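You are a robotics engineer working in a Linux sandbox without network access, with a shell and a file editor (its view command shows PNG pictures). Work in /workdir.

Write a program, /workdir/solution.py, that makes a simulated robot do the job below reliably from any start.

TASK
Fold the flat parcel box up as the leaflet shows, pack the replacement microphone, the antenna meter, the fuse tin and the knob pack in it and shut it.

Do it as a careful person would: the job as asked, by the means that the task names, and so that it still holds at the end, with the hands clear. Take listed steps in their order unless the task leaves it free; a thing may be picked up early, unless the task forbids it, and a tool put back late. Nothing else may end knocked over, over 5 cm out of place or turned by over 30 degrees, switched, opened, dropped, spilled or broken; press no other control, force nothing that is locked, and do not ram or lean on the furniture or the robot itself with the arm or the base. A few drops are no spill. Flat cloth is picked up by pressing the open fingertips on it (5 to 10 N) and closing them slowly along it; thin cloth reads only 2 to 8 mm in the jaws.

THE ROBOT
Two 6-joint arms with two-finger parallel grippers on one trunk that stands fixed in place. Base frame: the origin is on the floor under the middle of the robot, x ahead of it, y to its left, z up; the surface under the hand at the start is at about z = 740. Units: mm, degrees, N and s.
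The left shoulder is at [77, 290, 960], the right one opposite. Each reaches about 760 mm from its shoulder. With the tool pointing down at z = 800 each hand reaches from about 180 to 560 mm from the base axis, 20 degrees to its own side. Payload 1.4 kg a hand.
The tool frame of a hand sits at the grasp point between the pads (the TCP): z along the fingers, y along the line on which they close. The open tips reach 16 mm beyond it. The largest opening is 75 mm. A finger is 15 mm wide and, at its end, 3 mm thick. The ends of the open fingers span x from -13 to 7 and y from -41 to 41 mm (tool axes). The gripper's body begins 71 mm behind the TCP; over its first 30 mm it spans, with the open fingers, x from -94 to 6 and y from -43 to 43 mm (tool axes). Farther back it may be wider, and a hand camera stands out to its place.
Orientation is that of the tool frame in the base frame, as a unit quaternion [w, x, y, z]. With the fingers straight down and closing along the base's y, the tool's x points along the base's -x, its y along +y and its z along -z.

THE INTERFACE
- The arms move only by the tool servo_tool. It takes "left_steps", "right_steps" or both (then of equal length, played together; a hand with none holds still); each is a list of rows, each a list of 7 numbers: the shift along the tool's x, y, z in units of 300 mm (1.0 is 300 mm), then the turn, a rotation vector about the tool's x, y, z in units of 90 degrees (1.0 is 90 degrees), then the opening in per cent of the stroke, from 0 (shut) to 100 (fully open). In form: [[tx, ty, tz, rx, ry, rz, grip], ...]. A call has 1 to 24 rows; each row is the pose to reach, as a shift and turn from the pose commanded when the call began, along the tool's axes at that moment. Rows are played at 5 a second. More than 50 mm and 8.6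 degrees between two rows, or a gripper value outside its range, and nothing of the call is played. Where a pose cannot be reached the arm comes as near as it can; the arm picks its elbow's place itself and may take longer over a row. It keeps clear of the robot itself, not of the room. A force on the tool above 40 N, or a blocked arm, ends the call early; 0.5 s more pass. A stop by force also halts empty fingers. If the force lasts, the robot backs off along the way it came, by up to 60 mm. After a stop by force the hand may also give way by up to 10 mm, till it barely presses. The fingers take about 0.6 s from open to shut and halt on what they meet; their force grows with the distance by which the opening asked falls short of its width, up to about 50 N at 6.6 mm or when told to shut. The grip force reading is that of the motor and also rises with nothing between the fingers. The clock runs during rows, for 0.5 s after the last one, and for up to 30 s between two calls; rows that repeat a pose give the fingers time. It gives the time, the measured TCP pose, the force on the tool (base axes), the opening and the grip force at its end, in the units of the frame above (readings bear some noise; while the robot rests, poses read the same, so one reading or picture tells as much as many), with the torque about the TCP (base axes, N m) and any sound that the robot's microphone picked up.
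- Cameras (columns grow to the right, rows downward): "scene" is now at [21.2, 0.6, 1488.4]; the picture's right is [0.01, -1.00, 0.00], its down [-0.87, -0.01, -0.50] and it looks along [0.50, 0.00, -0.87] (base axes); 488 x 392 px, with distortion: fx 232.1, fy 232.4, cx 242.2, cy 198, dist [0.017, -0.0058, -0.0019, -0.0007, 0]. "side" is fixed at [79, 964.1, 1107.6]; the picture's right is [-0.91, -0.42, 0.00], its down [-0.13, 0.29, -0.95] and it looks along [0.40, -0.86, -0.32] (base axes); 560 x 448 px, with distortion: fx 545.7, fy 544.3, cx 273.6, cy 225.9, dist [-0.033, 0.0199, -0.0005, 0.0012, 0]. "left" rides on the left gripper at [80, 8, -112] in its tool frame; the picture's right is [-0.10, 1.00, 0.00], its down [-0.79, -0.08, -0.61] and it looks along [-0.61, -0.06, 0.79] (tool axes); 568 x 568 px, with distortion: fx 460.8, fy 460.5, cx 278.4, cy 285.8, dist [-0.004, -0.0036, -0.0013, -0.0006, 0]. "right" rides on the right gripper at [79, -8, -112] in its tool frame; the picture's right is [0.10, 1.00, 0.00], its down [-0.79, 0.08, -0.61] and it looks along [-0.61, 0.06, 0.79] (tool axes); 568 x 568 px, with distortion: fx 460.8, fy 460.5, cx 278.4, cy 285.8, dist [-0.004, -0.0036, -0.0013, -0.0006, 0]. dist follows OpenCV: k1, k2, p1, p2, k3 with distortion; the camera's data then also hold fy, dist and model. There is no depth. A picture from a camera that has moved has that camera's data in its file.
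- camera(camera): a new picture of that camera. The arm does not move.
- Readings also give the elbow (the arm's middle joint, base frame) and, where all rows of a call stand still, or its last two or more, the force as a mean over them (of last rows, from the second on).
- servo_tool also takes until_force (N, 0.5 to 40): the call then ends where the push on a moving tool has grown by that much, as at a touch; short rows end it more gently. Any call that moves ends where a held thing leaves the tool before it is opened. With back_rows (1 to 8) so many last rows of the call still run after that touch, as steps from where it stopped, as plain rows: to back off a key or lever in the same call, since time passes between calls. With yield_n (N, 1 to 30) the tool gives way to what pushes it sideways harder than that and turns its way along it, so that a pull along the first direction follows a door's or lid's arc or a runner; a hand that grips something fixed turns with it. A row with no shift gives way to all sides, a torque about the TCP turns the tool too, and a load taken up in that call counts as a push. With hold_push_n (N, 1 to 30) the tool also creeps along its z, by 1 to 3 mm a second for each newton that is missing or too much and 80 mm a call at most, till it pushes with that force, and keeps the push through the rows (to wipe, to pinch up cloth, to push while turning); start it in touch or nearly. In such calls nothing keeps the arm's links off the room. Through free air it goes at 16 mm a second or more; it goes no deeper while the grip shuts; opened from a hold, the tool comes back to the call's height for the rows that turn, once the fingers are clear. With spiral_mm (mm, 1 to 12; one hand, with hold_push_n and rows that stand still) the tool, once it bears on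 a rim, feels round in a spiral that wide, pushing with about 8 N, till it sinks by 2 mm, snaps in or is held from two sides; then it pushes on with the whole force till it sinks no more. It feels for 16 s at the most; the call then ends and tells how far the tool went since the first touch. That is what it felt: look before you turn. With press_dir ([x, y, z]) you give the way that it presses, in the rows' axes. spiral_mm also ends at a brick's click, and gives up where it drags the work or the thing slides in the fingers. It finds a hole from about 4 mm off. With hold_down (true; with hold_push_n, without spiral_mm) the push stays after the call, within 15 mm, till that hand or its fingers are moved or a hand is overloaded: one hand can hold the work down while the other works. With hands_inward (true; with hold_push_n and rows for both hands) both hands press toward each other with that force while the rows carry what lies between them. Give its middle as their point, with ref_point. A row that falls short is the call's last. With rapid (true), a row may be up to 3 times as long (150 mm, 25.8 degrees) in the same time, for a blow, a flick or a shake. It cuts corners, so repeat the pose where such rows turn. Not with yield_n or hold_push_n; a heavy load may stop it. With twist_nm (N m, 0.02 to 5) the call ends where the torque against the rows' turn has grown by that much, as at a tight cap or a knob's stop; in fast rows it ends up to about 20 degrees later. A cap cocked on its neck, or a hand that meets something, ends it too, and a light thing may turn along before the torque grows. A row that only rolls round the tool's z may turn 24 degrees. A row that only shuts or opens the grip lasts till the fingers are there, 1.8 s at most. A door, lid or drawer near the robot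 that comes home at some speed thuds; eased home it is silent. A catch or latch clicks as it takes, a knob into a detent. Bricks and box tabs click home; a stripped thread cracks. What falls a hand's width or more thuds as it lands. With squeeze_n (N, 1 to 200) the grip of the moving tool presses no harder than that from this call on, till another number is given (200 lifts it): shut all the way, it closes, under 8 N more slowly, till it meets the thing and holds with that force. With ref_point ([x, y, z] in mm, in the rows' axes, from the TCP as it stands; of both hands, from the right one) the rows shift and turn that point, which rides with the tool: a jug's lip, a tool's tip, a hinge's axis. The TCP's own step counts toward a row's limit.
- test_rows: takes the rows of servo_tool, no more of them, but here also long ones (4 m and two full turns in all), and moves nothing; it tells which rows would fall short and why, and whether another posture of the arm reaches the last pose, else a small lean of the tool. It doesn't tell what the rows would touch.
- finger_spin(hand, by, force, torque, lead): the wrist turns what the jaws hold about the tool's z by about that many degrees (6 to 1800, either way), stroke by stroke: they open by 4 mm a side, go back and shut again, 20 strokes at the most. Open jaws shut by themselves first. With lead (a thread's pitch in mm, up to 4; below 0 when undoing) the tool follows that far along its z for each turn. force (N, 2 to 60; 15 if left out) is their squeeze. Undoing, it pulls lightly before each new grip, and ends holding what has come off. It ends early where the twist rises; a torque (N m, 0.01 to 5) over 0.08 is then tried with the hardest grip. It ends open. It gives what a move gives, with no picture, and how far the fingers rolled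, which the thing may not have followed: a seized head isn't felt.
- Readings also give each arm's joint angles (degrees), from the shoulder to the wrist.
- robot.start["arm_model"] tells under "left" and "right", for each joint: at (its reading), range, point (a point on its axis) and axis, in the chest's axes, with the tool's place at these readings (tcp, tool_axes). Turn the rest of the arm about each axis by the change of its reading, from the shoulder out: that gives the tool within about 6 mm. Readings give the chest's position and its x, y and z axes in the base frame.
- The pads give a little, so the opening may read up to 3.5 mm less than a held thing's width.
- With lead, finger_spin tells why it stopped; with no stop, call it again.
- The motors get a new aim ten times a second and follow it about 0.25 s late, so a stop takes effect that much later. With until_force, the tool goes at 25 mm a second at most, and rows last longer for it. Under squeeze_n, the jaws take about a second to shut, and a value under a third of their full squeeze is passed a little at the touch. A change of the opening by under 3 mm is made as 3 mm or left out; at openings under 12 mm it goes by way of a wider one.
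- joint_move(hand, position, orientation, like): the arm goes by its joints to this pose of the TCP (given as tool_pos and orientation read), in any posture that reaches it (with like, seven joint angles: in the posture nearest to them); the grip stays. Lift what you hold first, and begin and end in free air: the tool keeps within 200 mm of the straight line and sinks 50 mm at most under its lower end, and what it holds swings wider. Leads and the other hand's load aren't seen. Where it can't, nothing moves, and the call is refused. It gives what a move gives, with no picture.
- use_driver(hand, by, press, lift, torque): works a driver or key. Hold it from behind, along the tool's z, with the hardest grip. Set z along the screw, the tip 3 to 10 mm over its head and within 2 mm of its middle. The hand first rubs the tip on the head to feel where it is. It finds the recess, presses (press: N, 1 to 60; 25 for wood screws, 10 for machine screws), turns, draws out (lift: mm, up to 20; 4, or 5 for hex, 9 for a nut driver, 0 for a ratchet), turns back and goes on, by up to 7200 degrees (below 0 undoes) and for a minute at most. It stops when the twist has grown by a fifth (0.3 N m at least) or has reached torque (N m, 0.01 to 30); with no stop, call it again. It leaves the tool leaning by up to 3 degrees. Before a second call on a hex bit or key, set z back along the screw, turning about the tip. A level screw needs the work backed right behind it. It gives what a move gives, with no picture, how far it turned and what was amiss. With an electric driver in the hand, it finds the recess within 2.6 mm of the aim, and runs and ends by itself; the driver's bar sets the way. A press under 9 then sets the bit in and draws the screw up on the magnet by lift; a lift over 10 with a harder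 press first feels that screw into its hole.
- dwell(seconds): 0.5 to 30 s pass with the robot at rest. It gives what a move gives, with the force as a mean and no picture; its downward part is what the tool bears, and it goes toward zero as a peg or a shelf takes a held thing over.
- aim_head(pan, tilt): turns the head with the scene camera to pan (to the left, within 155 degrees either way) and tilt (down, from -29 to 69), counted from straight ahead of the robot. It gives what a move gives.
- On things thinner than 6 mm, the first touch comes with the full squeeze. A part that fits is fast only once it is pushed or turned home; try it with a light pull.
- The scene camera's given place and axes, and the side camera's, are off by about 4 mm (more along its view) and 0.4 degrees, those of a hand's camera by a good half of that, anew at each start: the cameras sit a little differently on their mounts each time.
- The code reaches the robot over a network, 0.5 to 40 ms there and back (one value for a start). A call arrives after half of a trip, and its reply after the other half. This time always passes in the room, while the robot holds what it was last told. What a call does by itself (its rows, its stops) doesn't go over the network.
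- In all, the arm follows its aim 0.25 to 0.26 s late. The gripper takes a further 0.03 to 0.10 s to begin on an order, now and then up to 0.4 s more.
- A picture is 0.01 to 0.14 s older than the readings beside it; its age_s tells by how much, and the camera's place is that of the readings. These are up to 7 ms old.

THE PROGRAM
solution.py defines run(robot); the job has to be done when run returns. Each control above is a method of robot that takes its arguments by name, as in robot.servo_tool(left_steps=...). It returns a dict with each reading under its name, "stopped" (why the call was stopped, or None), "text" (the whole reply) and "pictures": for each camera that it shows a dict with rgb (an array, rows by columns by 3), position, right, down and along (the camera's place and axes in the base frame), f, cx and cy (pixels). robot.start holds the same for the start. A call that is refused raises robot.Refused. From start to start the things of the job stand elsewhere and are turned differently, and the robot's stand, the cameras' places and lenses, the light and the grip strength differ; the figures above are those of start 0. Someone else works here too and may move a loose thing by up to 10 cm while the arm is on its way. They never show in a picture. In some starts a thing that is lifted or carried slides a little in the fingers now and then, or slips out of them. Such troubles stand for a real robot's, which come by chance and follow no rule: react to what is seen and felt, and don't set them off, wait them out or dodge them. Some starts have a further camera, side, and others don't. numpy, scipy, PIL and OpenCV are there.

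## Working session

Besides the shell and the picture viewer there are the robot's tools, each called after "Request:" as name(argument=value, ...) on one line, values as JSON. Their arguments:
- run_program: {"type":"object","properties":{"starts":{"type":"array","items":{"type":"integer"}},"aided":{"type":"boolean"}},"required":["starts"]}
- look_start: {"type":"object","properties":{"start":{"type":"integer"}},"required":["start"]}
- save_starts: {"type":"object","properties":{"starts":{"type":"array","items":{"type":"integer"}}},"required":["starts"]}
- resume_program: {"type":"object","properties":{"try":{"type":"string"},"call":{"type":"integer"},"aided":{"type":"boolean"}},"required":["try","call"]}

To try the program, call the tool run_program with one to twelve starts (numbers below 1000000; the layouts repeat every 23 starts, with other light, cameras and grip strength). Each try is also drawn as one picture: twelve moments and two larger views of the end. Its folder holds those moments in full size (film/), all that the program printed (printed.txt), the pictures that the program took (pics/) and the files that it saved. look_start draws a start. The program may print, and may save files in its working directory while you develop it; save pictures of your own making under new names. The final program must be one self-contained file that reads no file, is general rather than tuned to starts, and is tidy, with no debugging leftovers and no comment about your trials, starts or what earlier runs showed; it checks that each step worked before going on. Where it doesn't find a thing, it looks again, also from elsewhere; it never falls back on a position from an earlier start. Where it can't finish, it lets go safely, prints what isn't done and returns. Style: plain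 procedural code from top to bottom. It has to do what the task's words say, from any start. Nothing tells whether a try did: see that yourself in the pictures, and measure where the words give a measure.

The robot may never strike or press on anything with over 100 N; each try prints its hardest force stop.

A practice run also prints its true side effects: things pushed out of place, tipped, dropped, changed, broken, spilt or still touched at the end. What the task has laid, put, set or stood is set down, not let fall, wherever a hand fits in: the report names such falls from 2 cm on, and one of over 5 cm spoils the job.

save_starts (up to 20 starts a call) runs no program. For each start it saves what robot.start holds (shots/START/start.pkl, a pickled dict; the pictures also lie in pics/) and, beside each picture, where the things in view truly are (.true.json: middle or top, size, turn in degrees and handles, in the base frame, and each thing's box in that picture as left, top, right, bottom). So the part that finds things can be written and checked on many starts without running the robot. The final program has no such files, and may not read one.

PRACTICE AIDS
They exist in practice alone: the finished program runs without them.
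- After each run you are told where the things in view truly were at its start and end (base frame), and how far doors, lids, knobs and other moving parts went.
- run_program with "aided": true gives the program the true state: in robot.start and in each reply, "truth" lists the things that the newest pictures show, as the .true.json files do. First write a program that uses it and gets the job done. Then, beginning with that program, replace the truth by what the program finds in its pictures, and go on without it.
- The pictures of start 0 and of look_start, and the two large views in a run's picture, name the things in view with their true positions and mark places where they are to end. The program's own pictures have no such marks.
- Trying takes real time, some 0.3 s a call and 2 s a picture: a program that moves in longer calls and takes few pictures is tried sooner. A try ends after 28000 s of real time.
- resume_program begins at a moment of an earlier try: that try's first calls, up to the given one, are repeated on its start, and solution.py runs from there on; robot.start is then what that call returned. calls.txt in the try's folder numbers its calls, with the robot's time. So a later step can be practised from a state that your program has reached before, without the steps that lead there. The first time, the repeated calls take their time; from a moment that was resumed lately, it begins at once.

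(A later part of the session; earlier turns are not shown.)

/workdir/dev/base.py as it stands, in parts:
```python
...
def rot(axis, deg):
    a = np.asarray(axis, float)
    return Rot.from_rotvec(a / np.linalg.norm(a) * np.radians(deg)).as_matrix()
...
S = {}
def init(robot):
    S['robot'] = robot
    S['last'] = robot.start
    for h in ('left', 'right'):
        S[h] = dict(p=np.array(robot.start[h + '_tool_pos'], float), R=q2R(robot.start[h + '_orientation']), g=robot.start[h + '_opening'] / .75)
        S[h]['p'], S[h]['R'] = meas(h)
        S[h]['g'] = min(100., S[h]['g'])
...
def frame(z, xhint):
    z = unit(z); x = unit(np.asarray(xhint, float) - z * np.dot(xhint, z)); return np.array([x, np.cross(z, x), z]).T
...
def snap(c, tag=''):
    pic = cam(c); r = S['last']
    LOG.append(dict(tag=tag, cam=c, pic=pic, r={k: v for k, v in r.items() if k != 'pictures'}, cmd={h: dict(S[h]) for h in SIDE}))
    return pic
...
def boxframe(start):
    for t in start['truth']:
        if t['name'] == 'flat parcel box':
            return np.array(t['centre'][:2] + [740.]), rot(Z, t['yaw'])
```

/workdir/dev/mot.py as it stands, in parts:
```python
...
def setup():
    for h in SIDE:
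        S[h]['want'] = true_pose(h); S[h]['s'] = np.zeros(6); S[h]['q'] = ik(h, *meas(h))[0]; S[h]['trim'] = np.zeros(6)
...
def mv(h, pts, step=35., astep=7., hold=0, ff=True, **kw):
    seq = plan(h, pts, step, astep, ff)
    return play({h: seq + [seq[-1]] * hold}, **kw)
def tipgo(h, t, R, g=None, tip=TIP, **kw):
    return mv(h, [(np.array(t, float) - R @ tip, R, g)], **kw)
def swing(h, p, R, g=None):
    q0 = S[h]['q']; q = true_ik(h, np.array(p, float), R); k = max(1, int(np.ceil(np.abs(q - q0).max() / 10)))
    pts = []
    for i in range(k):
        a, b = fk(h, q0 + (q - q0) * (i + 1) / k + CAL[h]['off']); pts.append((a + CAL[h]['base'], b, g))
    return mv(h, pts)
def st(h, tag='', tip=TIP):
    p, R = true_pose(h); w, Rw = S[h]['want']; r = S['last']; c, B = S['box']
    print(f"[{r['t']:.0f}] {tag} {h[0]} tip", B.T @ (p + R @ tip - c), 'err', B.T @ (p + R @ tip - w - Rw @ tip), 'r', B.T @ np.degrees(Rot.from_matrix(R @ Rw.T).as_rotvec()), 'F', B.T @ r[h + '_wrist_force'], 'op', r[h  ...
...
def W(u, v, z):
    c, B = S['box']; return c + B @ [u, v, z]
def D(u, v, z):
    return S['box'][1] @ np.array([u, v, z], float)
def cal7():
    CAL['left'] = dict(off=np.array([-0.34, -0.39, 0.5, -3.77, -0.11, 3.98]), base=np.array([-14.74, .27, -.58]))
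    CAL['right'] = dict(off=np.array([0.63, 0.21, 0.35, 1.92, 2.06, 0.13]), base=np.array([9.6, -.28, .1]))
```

```bash
cd /workdir; cut -c1-200 $(ls -d runs/* | tail -1)/printed.txt | head -32
```

```text
[10]  r tip [ 38.1 -45.2   6.9] err [-1.9  4.8 18.9] r [-0.1 -0.3  0.9] F [-3.  -1.7  9.2] op 0.0 38.8  box [0, 0, 0] 7 0
[11] 20 l tip [-169.8   22.6   18.3] err [-1.8  2.6 -1.7] r [ 0.7  0.3 -0.6] F [0.3 0.9 1.9] op 0.0 40.9  box [0, 0, 0] 7 0
[12] 5 l tip [-170.    22.9    2.4] err [-2.   2.9 -2.6] r [ 0.9  0.4 -0.6] F [ 0.3 -0.4  1.5] op 0.0 40.8  box [0, 0, 0] 7 0
[13] 2 l tip [-170.    22.4    0.4] err [-2.   2.4 -1.6] r [ 0.7  0.3 -0.6] F [-0.  -0.4  2.1] op 0.0 40.9  box [0, 0, 0] 7 0
[14] 0 l tip [-170.    22.3   -0.3] err [-2.   2.3 -0.3] r [ 0.7  0.3 -0.6] F [-1.1  0.1  5.2] op 0.0 41.4  box [0, 0, 0] 7 0
[15] -163 l tip [-168.9   22.7   -0.6] err [-5.9  2.7 -0.6] r [ 0.8  0.9 -0.4] F [-3.7  2.   4.4] op 0.0 40.7  box [0, 0, 0] 7 0
[16] -158 l tip [-168.7   22.8   -0.7] err [-10.7   2.8  -0.7] r [ 0.7  2.4 -0.2] F [-5.8  1.1  6.3] op 0.0 40.7  box [0, 0, 0] 7 0
[17] -153 l tip [-168.6   22.9   -0.5] err [-15.6   2.9  -0.5] r [ 0.9  3.4 -0.6] F [-6.5  0.2  7.5] op 0.0 41.1  box [0, 0, 0] 7 0
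[18] -148 l tip [-168.5   22.9   -0.6] err [-20.5   2.9  -0.6] r [ 1.   4.3 -0.8] F [-8.1  0.7  7.7] op 0.0 41.4  box [0, 0, 0] 7 0
[19] (-148, 3) l tip [-156.7   22.1    2.2] err [-8.7  2.1 -0.8] r [ 0.4  2.6 -0.3] F [-2.4  0.2 -2.3] op 0.0 41.1  box [0, 0, 0] 7 0
[20] (-148, 7) l tip [-151.6   17.9    8. ] err [-3.6 -2.1  1. ] r [-0.6  1.2 -0.5] F [-0.8 -0.1 -1.8] op 0.0 40.5  box [0, 0, 0] 7 0
[20] (-148, 12) l tip [-149.4   15.5   11.5] err [-1.4 -4.5 -0.5] r [-1.3  0.8 -0.4] F [-0.6  0.6 -2.6] op 0.0 40.6  box [0, 0, 0] 7 0
[22] (-146, 20) l tip [-147.5   14.8   20.2] err [-1.5 -5.2  0.2] r [-1.3  0.7 -0.6] F [-1.1 -1.4 -3. ] op 0.0 41.3  box [0, 0, 0] 7 0
[23] (-140, 25) l tip [-141.9   16.    24.5] err [-1.9 -4.  -0.5] r [-1.2  0.5 -0.4] F [-0.4 -0.1 -2.4] op 0.0 40.6  box [0, 0, 0] 7 0
NOTE None [('left hand out of reach, approached as far as the arm can', 'row 3 (row 3: the arm would meet the other arm; short by 4.0 mm and 0.0 degrees)')]
[24] (-130, 25) l tip [-138.7   17.4   24.4] err [-0. -0. -0.] r [0. 0. 0.] F [-2.1  2.4  0.5] op 0.0 41.0  box [0, 0, 0] 7 0
[26] push 30 l tip [-141.1   26.1   13.5] err [-3.2  6.1 -6.2] r [ 1.9  1.3 -0.3] F [-0.8  0.7  2. ] op 0.0 40.9  box [1, 0, 0] 7 0
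NOTE None [('left hand out of reach, approached as far as the arm can', 'row 1 (row 1: the arm would meet the other arm; short by 22.0 mm and 2.0 degrees)')]
NOTE None [('left hand out of reach, approached as far as the arm can', 'row 1 (row 1: the arm would meet the other arm; short by 20.0 mm and 2.0 degrees)')]
NOTE None [('left hand out of reach, approached as far as the arm can', 'row 1 (row 1: the arm would meet the other arm; short by 21.0 mm and 2.0 degrees)')]
NOTE None [('left hand out of reach, approached as far as the arm can', 'row 1 (row 1: the arm would meet the other arm; short by 41.0 mm and 4.0 degrees)')]
[29] push 60 l tip [-138.8   24.1   14.3] err [-0. -0. -0.] r [0. 0. 0.] F [-0.7  0.6 -1.8] op 0.0 40.7  box [1, 0, 0] 7 0
NOTE None [('left hand out of reach, approached as far as the arm can', 'row 1 (row 1: the arm would meet the other arm; short by 23.0 mm and 3.0 degrees)')]
[30]   back 45 l tip [-138.7   24.1   14.4] err [-0.  0. -0.] r [0. 0. 0.] F [-1.8 -0.4 -1.2] op 0.0 40.9  box [1, 1, 0] 7 0
[31]   back 30 l tip [-133.    15.2   28.1] err [ 4.9 -4.8  8.4] r [-0.9 -0.9 -0.1] F [ 1.3 -1.1 -0.3] op 0.0 40.7  box [1, 1, 0] 7 0
[37]   later l tip [-133.4   15.5   28. ] err [ 4.6 -4.5  8.4] r [-1.1 -0.9 -0.2] F [ 2.1 -2.2 -0.7] op 0.0 40.3  box [1, 1, 0] 7 0
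NOTE None [('left hand out of reach, approached as far as the arm can', 'row 1 (row 1: the arm would meet the other arm; short by 18.0 mm and 1.0 degrees)')]
NOTE None [('left hand out of reach, approached as far as the arm can', 'row 1 (row 1: the arm would meet the other arm; short by 19.0 mm and 1.0 degrees)')]
NOTE None [('left hand out of reach, approached as far as the arm can', 'row 1 (row 1: the arm would meet the other arm; short by 20.0 mm and 2.0 degrees)')]
NOTE None [('left hand out of reach, approached as far as the arm can', 'row 1 (row 1: the arm would meet the other arm; short by 16.0 mm and 1.0 degrees)')]
NOTE None [('left hand out of reach, approached as far as the arm can', 'row 1 (row 1: the arm would meet the other arm; short by 10.0 mm and 1.0 degrees)')]
NOTE None [('left hand out of reach, approached as far as the arm can', 'row 1 (row 1: the arm would meet the other arm; short by 17.0 mm and 2.0 degrees)')]
```

```bash
cd /workdir; cat > dev/e8.py <<'E'
def run(robot):
    init(robot); cal7(); setup(); S['box'] = boxframe(robot.start)
    snap('side')
    h = 'left'
    def Rw(roll): return rot(D(0, 1, 0), roll) @ frame(-Z, D(0, 1, 0))
    R = Rw(-1.5)
    inner = lambda op: np.array([-3, op / 2 + 1.5, 16])
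    op = lambda: S['last']['left_opening']
    swing(h, W(-125, 0, 70), R, 100)
    for z in (25, 8, 3, -2, -5):
        tipgo(h, W(-84.5, 0, z), R, tip=inner(75), step=8); st(h, z, inner(75))
    for roll in (-1.5, -.5, .5, 1.5, 3, 5, 8, 15, 25, 35):
        tipgo(h, W(-84.5, 0, -5), Rw(roll), 0, tip=inner(op()), astep=2, hold=2, squeeze_n=4); st(h, roll, inner(op()))
    snap('left'); snap('side')
E
cat dev/base.py dev/mot.py dev/e8.py > solution.py
```

```text
(no output)
```

Request:
run_program(starts=[7], aided=true)

```text
start 7: the program ran to its end; ended at 28 s after 19 calls; force stops 0; side effects: pz box is still touched; picture: runs/011_start7/film.png
truly, at the start (base frame, mm): flat parcel box middle [440.0, 136.0, 741.0], turned 7.0 degrees; replacement microphone middle [419.0, -250.0, 752.0], turned -96.0 degrees; flat parcel box inside top [440.0, 138.0, 743.0], turned 7.0 degrees; antenna meter middle [541.0, -155.0, 751.0], turned 112.0 degrees; fuse tin middle [448.0, -146.0, 749.0], turned 87.0 degrees; knob pack middle [325.0, -83.0, 750.0], turned -172.0 degrees; flat parcel box left side middle [314.0, 121.0, 741.0], turned to 0.0 degrees (shut 90.0, open 0.0); flat parcel box left front ear middle [326.0, 17.0, 741.0], turned to -0.0 degrees (shut 90.0, open 0.0); flat parcel box left back ear middle [302.0, 226.0, 741.0], turned to 0.0 degrees (shut 90.0, open 0.0); flat parcel box inner wall middle [461.0, -40.0, 741.0], turned to -0.0 degrees (shut 90.0, open 0.0); flat parcel box front wall middle [453.0, 27.0, 741.0], turned to -0.0 degrees (shut 90.0, open 0.0); flat parcel box back wall middle [427.0, 245.0, 741.0], turned to -0.0 degrees (shut 90.0, open 0.0); flat parcel box wall top middle [457.0, -7.0,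 741.0], turned to -0.0 degrees (shut 90.0, open 0.0); flat parcel box left lid wing middle [300.0, 339.0, 741.0], turned to 0.0 degrees (shut 90.0, open 0.0); flat parcel box right side middle [566.0, 151.0, 741.0], turned to -0.0 degrees (shut 90.0, open 0.0); flat parcel box lid middle [415.0, 349.0, 741.0], turned to 0.0 degrees (shut 90.0, open 0.0)
truly, at the end (base frame, mm): flat parcel box middle [442.0, 137.0, 741.0], turned 7.0 degrees; replacement microphone middle [419.0, -250.0, 752.0], turned -96.0 degrees; flat parcel box inside top [441.0, 138.0, 743.0], turned 7.0 degrees; antenna meter middle [541.0, -155.0, 751.0], turned 112.0 degrees; fuse tin middle [448.0, -146.0, 749.0], turned 87.0 degrees; knob pack middle [325.0, -83.0, 750.0], turned -172.0 degrees; flat parcel box left side middle [315.0, 121.0, 742.0], turned to 0.0 degrees (shut 90.0, open 0.0); flat parcel box left back ear middle [303.0, 226.0, 742.0], turned to 0.0 degrees (shut 90.0, open 0.0); flat parcel box left front ear middle [328.0, 17.0, 742.0], turned to 0.0 degrees (shut 90.0, open 0.0); flat parcel box back wall middle [428.0, 246.0, 741.0], turned to 0.0 degrees (shut 90.0, open 0.0); flat parcel box front wall middle [455.0, 28.0, 742.0], turned to 0.0 degrees (shut 90.0, open 0.0); flat parcel box wall top middle [459.0, -6.0, 742.0], turned to -0.0 degrees (shut 90.0, open 0.0); flat parcel box inner wall middle [463.0, -39.0, 742.0], turned to -0.0 degrees (shut 90.0, open 0.0); flat parcel box right side middle [568.0, 152.0, 742.0], turned to 0.0 degrees (shut 90.0, open 0.0); flat parcel box left lid wing middle [301.0, 339.0, 742.0], turned to 0.0 degrees (shut 90.0, open 0.0); flat parcel box lid middle [416.0, 349.0, 742.0], turned to -0.0 degrees (shut 90.0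, open 0.0)
truly, parts that move: flat parcel box left side turns from 90 (shut) to 0 (open) degrees: 0 at the start, 0 to 11.2 on the way, 0 at the end; flat parcel box left front ear turns from 90 (shut) to 0 (open) degrees: -0 at the start, -0 to -0 on the way, 0 at the end; flat parcel box left back ear turns from 90 (shut) to 0 (open) degrees: 0 at the start, 0 to 0 on the way, 0 at the end; flat parcel box inner wall turns from 90 (shut) to 0 (open) degrees: -0 at the start, -0 to -0 on the way, -0 at the end; flat parcel box front wall turns from 90 (shut) to 0 (open) degrees: -0 at the start, -0 to -0 on the way, 0 at the end; flat parcel box back wall turns from 90 (shut) to 0 (open) degrees: -0 at the start, -0 to -0 on the way, 0 at the end; flat parcel box wall top turns from 90 (shut) to 0 (open) degrees: -0 at the start, -0 to -0 on the way, -0 at the end; flat parcel box left lid wing turns from 90 (shut) to 0 (open) degrees: 0 at the start, 0 to 0 on the way, 0 at the end
[5] 25 l tip [-87.2   2.7  23.7] err [-2.7  2.7 -1.3] r [ 1.   0.3 -0.4] F [ 0.1 -0.6  1.5] op 74.9 0.2  box [0, 0, 0] 7 0
[6] 8 l tip [-85.1   2.8   7. ] err [-0.6  2.8 -1. ] r [ 0.7  0.2 -0.2] F [ 0.3 -0.9  2.5] op 74.9 0.0  box [0, 0, 0] 7 0
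[7] 3 l tip [-84.8   2.3   2.2] err [-0.3  2.3 -0.8] r [ 0.7  0.2 -0.2] F [-1.7  0.2  2.5] op 74.9 0.1  box [0, 0, 0] 7 0
[8] -2 l tip [-84.8   2.3   2. ] err [-0.3  2.3  4. ] r [ 0.7  0.2 -0.2] F [-0.4 -1.   6.1] op 74.9 0.1  box [0, 0, 0] 7 0
[8] -5 l tip [-84.8   2.3   2. ] err [-0.3  2.3  7. ] r [ 0.7  0.1 -0.2] F [-1.3 -0.   8.1] op 74.9 0.0  box [0, 0, 0] 7 0
[14] -1.5 l tip [-85.8   2.2   1.8] err [1.5 2.2 6.9] r [ 0.8 -0.3 -0.3] F [-0.8 -1.1 11.1] op 69.3 4.7  box [0, 0, 0] 7 0
[15] -0.5 l tip [-86.3   1.6   1.6] err [-1.8  1.6  6.6] r [ 0.8  0.  -0.3] F [-3.7  3.1  6.3] op 69.3 4.8 LS=1 box [0, 0, 0] 7 0
[17] 0.5 l tip [-86.1   1.7   1.4] err [-1.6  1.7  6.4] r [ 1.1 -0.2 -0.3] F [-3.9  1.8  5.9] op 69.3 4.0 LS=2 box [0, 0, 0] 7 0
[18] 1.5 l tip [-86.1   1.5   1.5] err [-1.6  1.5  6.5] r [ 1.   0.  -0.3] F [-4.4  2.5  5.3] op 69.3 4.0 LS=3 box [0, 0, 0] 7 0
[19] 3 l tip [-86.2   1.8   1.5] err [-1.7  1.8  6.5] r [ 0.9  0.1 -0.3] F [-4.8  1.3  4.8] op 69.3 4.0 LS=5 box [0, 0, 0] 7 0
[20] 5 l tip [-86.5   1.7   1.5] err [-1.8  1.7  6.5] r [ 0.8  0.  -0.4] F [-3.4  1.7  5.3] op 68.9 2.6 LS=7 box [0, 0, 0] 7 0
[21] 8 l tip [-86.4   2.    1.6] err [-1.9  2.   6.6] r [ 1.1  0.3 -0.4] F [-5.4  2.5  5.6] op 68.9 2.8 LS=11 box [0, 0, 0] 7 0
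[23] 15 l tip [-91.8  -0.3   2.5] err [ 3.9 -0.3  4.5] r [ 0.1 -0.4 -0.1] F [-2.2  1.7  1.7] op 45.8 0.7  box [0, 0, 0] 7 0
[26] 25 l tip [-99.4  -2.7   5.7] err [ 2.3 -2.7  2.7] r [-0.9 -0.3 -0.2] F [-3.7  0.5  1.6] op 8.0 0.1  box [0, 0, 0] 7 0
[28] 35 l tip [-95.   -2.8   3.7] err [-7.2 -2.8  6.4] r [-0.1  1.6  0.6] F [-6.9  1.9  1.8] op 0.0 0.1  box [2, 1, 0] 7 0
```

```bash
cd /workdir; cat > dev/e9.py <<'E'
def run(robot):
    init(robot); cal7(); setup(); S['box'] = boxframe(robot.start)
    snap('side')
    h = 'left'
    def Rw(roll): return rot(D(0, 1, 0), roll) @ frame(-Z, D(0, 1, 0))
    R = Rw(-1.5)
    inner = lambda op: np.array([-3, op / 2 + 1.5, 16])
    op = lambda: S['last']['left_opening']
    swing(h, W(-125, 30, 70), R, 100)
    Rr = frame([.2, .3, -.9], [-1, -1, 0])
    swing('right', W(40, -190, 80), Rr, 0)
    tipgo('right', W(40, -190, 15), Rr); tipgo('right', W(40, -190, -12), Rr, step=8); st('right')
    for z in (25, 8, 3, -4, -12):
        tipgo(h, W(-85, 30, z), R, tip=inner(75), step=8)
    st(h, z, inner(75))
    for roll in (-1.5, 1, 5, 10, 15, 20, 25, 30, 35, 40, 45):
        tipgo(h, W(-85, 30, -12 - roll * .3), Rw(roll), 0, tip=inner(69), astep=2, hold=1, squeeze_n=9); st(h, roll, inner(op()))
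    snap('left'); snap('side')
    mv(h, [(None, None, 100)], hold=4); st(h, 'open')
    tipgo(h, W(-85, 30, 80), Rw(45), 100, tip=inner(69)); st(h, 'up')
    robot.dwell(seconds=5); mv(h, [(None, None, 100)]); st(h, 'later')
E
cat dev/base.py dev/mot.py dev/e9.py > solution.py
```

```text
(no output)
```

Request:
run_program(starts=[7], aided=true)

```text
start 7: the program ran to its end; ended at 37 s after 27 calls; force stops 0; side effects: pz box inner is still touched; picture: runs/012_start7/film.png
truly, at the start (base frame, mm): flat parcel box middle [440.0, 136.0, 741.0], turned 7.0 degrees; replacement microphone middle [419.0, -250.0, 752.0], turned -96.0 degrees; flat parcel box inside top [440.0, 138.0, 743.0], turned 7.0 degrees; antenna meter middle [541.0, -155.0, 751.0], turned 112.0 degrees; fuse tin middle [448.0, -146.0, 749.0], turned 87.0 degrees; knob pack middle [325.0, -83.0, 750.0], turned -172.0 degrees; flat parcel box left side middle [314.0, 121.0, 741.0], turned to 0.0 degrees (shut 90.0, open 0.0); flat parcel box left front ear middle [326.0, 17.0, 741.0], turned to -0.0 degrees (shut 90.0, open 0.0); flat parcel box left back ear middle [302.0, 226.0, 741.0], turned to 0.0 degrees (shut 90.0, open 0.0); flat parcel box inner wall middle [461.0, -40.0, 741.0], turned to -0.0 degrees (shut 90.0, open 0.0); flat parcel box front wall middle [453.0, 27.0, 741.0], turned to -0.0 degrees (shut 90.0, open 0.0); flat parcel box back wall middle [427.0, 245.0, 741.0], turned to -0.0 degrees (shut 90.0, open 0.0); flat parcel box wall top middle [457.0, -7.0, 741.0], turned to -0.0 degrees (shut 90.0, open 0.0); flat parcel box left lid wing middle [300.0, 339.0, 741.0], turned to 0.0 degrees (shut 90.0, open 0.0); flat parcel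 box right side middle [566.0, 151.0, 741.0], turned to -0.0 degrees (shut 90.0, open 0.0); flat parcel box lid middle [415.0, 349.0, 741.0], turned to 0.0 degrees (shut 90.0, open 0.0)
truly, at the end (base frame, mm): flat parcel box middle [447.0, 137.0, 742.0], turned 5.0 degrees; replacement microphone middle [419.0, -250.0, 752.0], turned -96.0 degrees; flat parcel box inside top [446.0, 139.0, 743.0], turned 5.0 degrees; antenna meter middle [541.0, -155.0, 751.0], turned 112.0 degrees; fuse tin middle [448.0, -146.0, 749.0], turned 87.0 degrees; knob pack middle [325.0, -83.0, 750.0], turned -172.0 degrees; flat parcel box inner wall middle [463.0, -39.0, 741.0], turned to 0.1 degrees (shut 90.0, open 0.0); flat parcel box wall top middle [460.0, -6.0, 741.0], turned to -0.1 degrees (shut 90.0, open 0.0); flat parcel box front wall middle [457.0, 28.0, 742.0], turned to 0.0 degrees (shut 90.0, open 0.0); flat parcel box left side middle [320.0, 125.0, 744.0], turned to 4.7 degrees (shut 90.0, open 0.0); flat parcel box right front ear middle [583.0, 45.0, 742.0], turned to 0.0 degrees (shut 90.0, open 0.0); flat parcel box back wall middle [436.0, 247.0, 742.0], turned to -0.0 degrees (shut 90.0, open 0.0); flat parcel box left front ear middle [330.0, 21.0, 744.0], turned to -0.0 degrees (shut 90.0, open 0.0); flat parcel box left back ear middle [310.0, 230.0, 744.0], turned to 0.6 degrees (shut 90.0, open 0.0); flat parcel box right side middle [573.0, 149.0, 742.0], turned to 0.0 degrees (shut 90.0, open 0.0); flat parcel box right back ear middle [563.0, 254.0, 742.0], turned to 0.7 degrees (shut 90.0, open 0.0)
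truly, parts that move: flat parcel box left side turns from 90 (shut) to 0 (open) degrees: 0 at the start, 0 to 19.6 on the way, 4.7 at the end; flat parcel box left front ear turns from 90 (shut) to 0 (open) degrees: -0 at the start, -0 to -0 on the way, -0 at the end; flat parcel box left back ear turns from 90 (shut) to 0 (open) degrees: 0 at the start, 0 to 0.6 on the way, 0.6 at the end; flat parcel box inner wall turns from 90 (shut) to 0 (open) degrees: -0 at the start, -0 to 0.1 on the way, 0.1 at the end; flat parcel box front wall turns from 90 (shut) to 0 (open) degrees: -0 at the start, -0 to -0 on the way, 0 at the end; flat parcel box back wall turns from 90 (shut) to 0 (open) degrees: -0 at the start, -0 to 0.1 on the way, -0 at the end; flat parcel box wall top turns from 90 (shut) to 0 (open) degrees: -0 at the start, -0.1 to -0 on the way, -0.1 at the end; flat parcel box left lid wing turns from 90 (shut) to 0 (open) degrees: 0 at the start, 0 to 0 on the way, 0 at the end
[9]  r tip [  40.9 -190.2    2.9] err [ 0.9 -0.2 14.9] r [ 0.1 -0.1  0.4] F [-1.5  0.5  7.4] op 0.0 36.9  box [0, 0, 1] 7 0
[13] -12 l tip [-86.1  32.7   1.3] err [-1.1  2.7 13.3] r [ 0.8  0.3 -0.3] F [-3.8 -1.4 16.2] op 74.5 0.1  box [0, 0, 0] 7 0
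[14] -1.5 l tip [-86.9  32.4   1.1] err [-1.2  2.4 12.6] r [ 1.5  0.3 -0.4] F [-6.5  0.8 12.3] op 67.5 10.3 LS=1 box [0, 0, 0] 7 0
[15] 1 l tip [-87.8  31.9   0.7] err [-2.1  1.9 13. ] r [ 1.7 -0.1 -0.3] F [-5.6  1.3 11.9] op 67.5 10.1 LS=3 box [0, 0, 0] 7 0
[16] 5 l tip [-88.   32.2   0.8] err [-2.1  2.2 14.2] r [ 1.8 -0.  -0.4] F [-4.8  1.7 11.6] op 67.2 8.6 LS=7 box [0, 0, 0] 7 0
[18] 10 l tip [-87.8  32.1   1.3] err [-1.8  2.1 16.2] r [ 1.7  0.3 -0.7] F [-5.4  1.4 11.9] op 66.8 8.4 LS=13 box [0, 0, 0] 7 0
[19] 15 l tip [-88.   32.3   1.3] err [-2.   2.3 17.5] r [ 1.5  0.4 -0.7] F [-4.8  0.1 11.8] op 66.8 6.3 LS=19 box [0, 0, 0] 7 0
[21] 20 l tip [-95.2  32.7   2.2] err [ 3.6  2.7 15.1] r [0.7 0.1 0.1] F [-0.8  0.8  8.1] op 39.5 0.0 LS=5 box [2, 1, 0] 6 0
[23] 25 l tip [-99.2  31.1   2.8] err [ 9.   1.1 11.5] r [ 0.4 -1.3  0. ] F [-1.8  0.8  6.1] op 17.8 0.0 LS=5 box [1, 0, 0] 7 0
[24] 30 l tip [-103.6   29.1    3.1] err [11.3 -0.9  6.9] r [-0.2 -2.4 -0.3] F [-2.   1.9  4.5] op 0.0 0.4 LS=3 box [0, 0, 0] 7 0
[25] 35 l tip [-103.2   29.1    3.7] err [10.1 -0.9  6.4] r [-0.3 -2.3 -0.5] F [-1.6  1.7  4.9] op 0.0 0.2 LS=3 box [0, 0, 0] 7 0
[27] 40 l tip [-102.8   28.8    4. ] err [ 8.6 -1.2  5.8] r [-0.5 -1.6 -0.3] F [-2.1  2.3  3.6] op 0.0 0.0 LS=3 box [0, 0, 0] 7 0
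LIMIT left [ 23.3  70.9  60.6  91.4  70.1 -71.2]
LIMIT left [ 23.   73.1  57.2  94.4  69.6 -72.1]
[28] 45 l tip [-100.8   27.6    2.8] err [ 8.6 -2.4  3.9] r [-0.3 -2.2  0.9] F [-3.5  2.1  7.1] op 0.0 0.1 LS=3 box [0, 0, 0] 7 0
LIMIT left [ 23.   73.1  57.2  94.4  69.6 -72.1]
[30] open l tip [-124.1   23.9   29.3] err [-13.7  -6.1  29.4] r [3.  3.5 5.6] F [-12.3   4.1  21.6] op 72.4 0.1  box [0, 0, 0] 7 0
LIMIT left [ 23.   69.6  57.9  97.2  69.6 -72.1]
LIMIT left [ 23.   66.5  57.7 100.4  69.6 -72.1]
LIMIT left [ 23.   63.9  56.7 104.1  69.6 -72.1]
LIMIT left [ 23.   61.7  54.7 108.2  69.6 -72.1]
[31] up l tip [-45.3 -11.1  57. ] err [ 65.2 -41.1 -48.4] r [-11.3 -17.2   0.9] F [-0.2 -0.7 -1.3] op 74.5 0.0 LBE=0 LS=4 RBE=0 box [7, 0, 1] 5 0
LIMIT left [ 23.   61.7  54.7 108.2  69.6 -72.1]
[37] later l tip [-44.5 -11.3  57.4] err [ 66.  -41.3 -48. ] r [-11.4 -17.4   0.8] F [-0.6  0.4 -2. ] op 74.5 0.1 LBE=0 LS=4 RBE=0 box [7, 0, 1] 5 0
```

```bash
cd /workdir; cat > dev/e10.py <<'E'
def run(robot):
    init(robot); cal7(); setup(); S['box'] = boxframe(robot.start)
    snap('side')
    h = 'left'
    def Rw(roll): return rot(D(0, 1, 0), roll) @ frame(-Z, D(0, 1, 0))
    inner = lambda op: np.array([-3, op / 2 + 1.5, 16])
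    op = lambda: S['last']['left_opening']
    swing(h, W(-125, 0, 70), Rw(0), 100)
    for k in range(4):
        T = [t for t in S['last']['truth'] if t['name'] == 'flat parcel box'][0]; S['box'] = np.array(T['centre'][:2] + [740.]), rot(Z, T['yaw'])
        R = Rw(-1.5 if k == 0 else 0)
        tipgo(h, W(-85, 0, 65), R, 100, tip=inner(75), squeeze_n=200)
        tipgo(h, W(-85, 0, 20), R, tip=inner(75))
        tipgo(h, W(-85, 0, -12), R, tip=inner(75), step=8); st(h, 'down', inner(75))
        tipgo(h, W(-85, 0, -12), R, 0, tip=inner(69), hold=1 if k == 0 else 8, squeeze_n=10); st(h, 'sq', inner(op()))
        o = op()
        tipgo(h, W(-85, 0, -18), Rw(30), 0, tip=inner(o), astep=5); st(h, 'roll', inner(op()))
        if k == 2: snap('side'); snap('left')
        tipgo(h, W(-85, 0, 5), Rw(15), 100, tip=inner(75), hold=2); st(h, 'open', inner(op()))
        tipgo(h, W(-85, 0, 70), Rw(0), 100, tip=inner(75)); st(h, 'up', inner(op()))
    robot.dwell(seconds=10); mv(h, [(None, None, 100)]); st(h, 'later')
    snap('side')
E
cat dev/base.py dev/mot.py dev/e10.py > solution.py
```

```text
(no output)
```

Request:
run_program(starts=[7], aided=true)

```text
start 7: the program ran to its end; ended at 54 s after 35 calls; force stops 0; side effects: none; picture: runs/013_start7/film.png
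truly, at the start (base frame, mm): flat parcel box middle [440.0, 136.0, 741.0], turned 7.0 degrees; replacement microphone middle [419.0, -250.0, 752.0], turned -96.0 degrees; flat parcel box inside top [440.0, 138.0, 743.0], turned 7.0 degrees; antenna meter middle [541.0, -155.0, 751.0], turned 112.0 degrees; fuse tin middle [448.0, -146.0, 749.0], turned 87.0 degrees; knob pack middle [325.0, -83.0, 750.0], turned -172.0 degrees; flat parcel box left side middle [314.0, 121.0, 741.0], turned to 0.0 degrees (shut 90.0, open 0.0); flat parcel box left front ear middle [326.0, 17.0, 741.0], turned to -0.0 degrees (shut 90.0, open 0.0); flat parcel box left back ear middle [302.0, 226.0, 741.0], turned to 0.0 degrees (shut 90.0, open 0.0); flat parcel box inner wall middle [461.0, -40.0, 741.0], turned to -0.0 degrees (shut 90.0, open 0.0); flat parcel box front wall middle [453.0, 27.0, 741.0], turned to -0.0 degrees (shut 90.0, open 0.0); flat parcel box back wall middle [427.0, 245.0, 741.0], turned to -0.0 degrees (shut 90.0, open 0.0); flat parcel box wall top middle [457.0, -7.0, 741.0], turned to -0.0 degrees (shut 90.0, open 0.0); flat parcel box left lid wing middle [300.0, 339.0, 741.0], turned to 0.0 degrees (shut 90.0, open 0.0); flat parcel box right side middle [566.0, 151.0, 741.0], turned to -0.0 degrees (shut 90.0, open 0.0); flat parcel box lid middle [415.0, 349.0, 741.0], turned to 0.0 degrees (shut 90.0, open 0.0)
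truly, at the end (base frame, mm): flat parcel box middle [442.0, 135.0, 741.0], turned 7.0 degrees; replacement microphone middle [419.0, -250.0, 752.0], turned -96.0 degrees; flat parcel box inside top [442.0, 137.0, 743.0], turned 7.0 degrees; antenna meter middle [541.0, -155.0, 751.0], turned 112.0 degrees; fuse tin middle [448.0, -146.0, 749.0], turned 87.0 degrees; knob pack middle [325.0, -83.0, 750.0], turned -172.0 degrees; flat parcel box left side middle [316.0, 120.0, 743.0], turned to 3.1 degrees (shut 90.0, open 0.0); flat parcel box left back ear middle [304.0, 225.0, 743.0], turned to 0.0 degrees (shut 90.0, open 0.0); flat parcel box left front ear middle [328.0, 16.0, 743.0], turned to 0.1 degrees (shut 90.0, open 0.0); flat parcel box back wall middle [429.0, 244.0, 742.0], turned to 0.0 degrees (shut 90.0, open 0.0); flat parcel box front wall middle [455.0, 26.0, 742.0], turned to 0.0 degrees (shut 90.0, open 0.0); flat parcel box wall top middle [459.0, -7.0, 742.0], turned to -0.0 degrees (shut 90.0, open 0.0); flat parcel box left lid wing middle [302.0, 338.0, 742.0], turned to 0.0 degrees (shut 90.0, open 0.0); flat parcel box inner wall middle [463.0, -40.0, 742.0], turned to 0.0 degrees (shut 90.0, open 0.0); flat parcel box lid middle [417.0, 348.0, 742.0], turned to -0.0 degrees (shut 90.0, open 0.0); flat parcel box right side middle [568.0, 150.0, 742.0], turned to 0.0 degrees (shut 90.0, open 0.0)
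truly, parts that move: flat parcel box left side turns from 90 (shut) to 0 (open) degrees: 0 at the start, 0 to 3.1 on the way, 3.1 at the end; flat parcel box left front ear turns from 90 (shut) to 0 (open) degrees: -0 at the start, -0 to 0.1 on the way, 0.1 at the end; flat parcel box left back ear turns from 90 (shut) to 0 (open) degrees: 0 at the start, 0 to 0 on the way, 0 at the end; flat parcel box inner wall turns from 90 (shut) to 0 (open) degrees: -0 at the start, -0 to -0 on the way, 0 at the end; flat parcel box front wall turns from 90 (shut) to 0 (open) degrees: -0 at the start, -0 to 0.1 on the way, 0 at the end; flat parcel box back wall turns from 90 (shut) to 0 (open) degrees: -0 at the start, -0 to 0.1 on the way, 0 at the end; flat parcel box wall top turns from 90 (shut) to 0 (open) degrees: -0 at the start, -0 to -0 on the way, -0 at the end; flat parcel box left lid wing turns from 90 (shut) to 0 (open) degrees: 0 at the start, 0 to 0 on the way, 0 at the end
3.5] r [ 2.  -0.2 -0.4] F [-7.4  1.2 10.3] op 67.5 7.0  box [0, 0, 0] 7 0
[10] roll l tip [-92.7   3.    3.3] err [ 1.5  3.  16. ] r [ 1.2 -0.3  0.7] F [-2.7  1.6  7.5] op 46.2 0.0  box [2, 0, 0] 7 0
[11] open l tip [-85.7   1.4   5.8] err [-0.5  1.4  0.8] r [ 0.3 -0.3  0.2] F [ 3.3 -2.1 -0.7] op 74.5 0.0  box [1, 0, 0] 7 0
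[12] up l tip [-87.1  -1.8  72.6] err [-1.8 -1.8  2.6] r [-0.6  0.4 -0.3] F [ 3.2 -2.6 -0.1] op 74.5 0.0  box [1, 0, 0] 7 0
[15] down l tip [-87.7   3.1   1.6] err [-2.7  3.1 13.6] r [ 1.5 -0.2  0. ] F [-2.8 -0.1 12.6] op 74.5 0.1  box [1, 0, 0] 7 0
[17] sq l tip [-88.4   3.    1.1] err [-2.1  3.  13.1] r [ 2.3 -0.  -0. ] F [-5.2  0.6 10.9] op 66.5 8.7 LS=0 box [0, 0, 0] 7 0
[19] roll l tip [-92.1   3.    3.3] err [ 3.8  3.  15. ] r [ 1.  -0.5  0.7] F [-3.   2.6  7.1] op 41.3 0.1 LS=1 box [0, 0, 0] 7 0
[21] open l tip [-85.6   1.2   5.5] err [-0.6  1.2  0.5] r [0.3 0.1 0. ] F [ 3.4 -2.2 -2.5] op 74.9 0.1 LS=1 box [0, 0, 0] 7 0
[22] up l tip [-86.   -1.7  73.6] err [-1.  -1.7  3.6] r [-0.8  0.4 -0.2] F [ 2.6 -2.3  0.3] op 74.9 0.2 LS=1 box [0, 0, 0] 7 0
[25] down l tip [-87.1   3.1   1.6] err [-2.1  3.1 13.6] r [1.4 0.  0.3] F [-2.5 -0.4 12.7] op 74.5 0.0 LS=1 box [0, 0, 0] 7 0
[27] sq l tip [-89.7   2.5   1.4] err [-2.6  2.5 13.4] r [1.9 0.  0.1] F [-6.7  1.1  9.9] op 64.8 7.5 LS=1 box [0, 0, 0] 7 0
[30] roll l tip [-99.5   1.4   3.7] err [ 0.3  1.4 13.1] r [0.4 0.6 0.3] F [-2.5  1.1  5.2] op 30.4 0.2 LS=2 box [0, -1, 0] 7 0
[32] open l tip [-84.9   1.2   5.4] err [0.1 1.2 0.4] r [ 0.4 -0.1 -0.1] F [ 3.  -1.8 -0.2] op 74.9 0.1 LS=2 box [0, -1, 0] 7 0
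[33] up l tip [-85.8  -2.2  73.4] err [-0.7 -2.2  3.4] r [-0.6  0.2 -0.2] F [ 1.5 -2.4  0.6] op 74.9 0.0 LS=2 box [0, -1, 0] 7 0
[36] down l tip [-87.4   3.6   1.5] err [-2.4  3.6 13.5] r [ 1.6 -0.3  0.3] F [-1.8  0.1 11.3] op 74.5 0.1 LS=2 box [0, 0, 0] 7 0
[38] sq l tip [-89.8   3.7   1.4] err [-2.7  3.7 13.4] r [ 2.1 -0.1  0.3] F [-5.5  0.5 10.6] op 64.8 8.0 LS=2 box [0, 0, 0] 7 0
[40] roll l tip [-94.3   3.7   3.5] err [-1.3  3.7 16.9] r [1.  0.4 0.8] F [-2.9  2.   6.2] op 46.2 0.1 LS=3 box [1, 0, 0] 7 0
[42] open l tip [-84.9   0.8   6. ] err [0.1 0.8 1. ] r [ 0.3 -0.2  0.2] F [ 3.3 -1.6 -1.4] op 74.9 0.1 LS=3 box [1, 0, 0] 7 0
[43] up l tip [-86.6  -2.3  72.7] err [-1.5 -2.3  2.7] r [-0.8  0.3 -0.3] F [ 2.1 -3.1  0.3] op 74.9 0.1 LS=3 box [1, 0, 0] 7 0
[54] later l tip [-124.7   -0.7   72.4] err [-0.7 -0.7  2.4] r [-0.5 -0.3 -0. ] F [ 0.5 -1.7 -0.7] op 74.9 0.1 LS=3 box [1, 0, 0] 7 0
```

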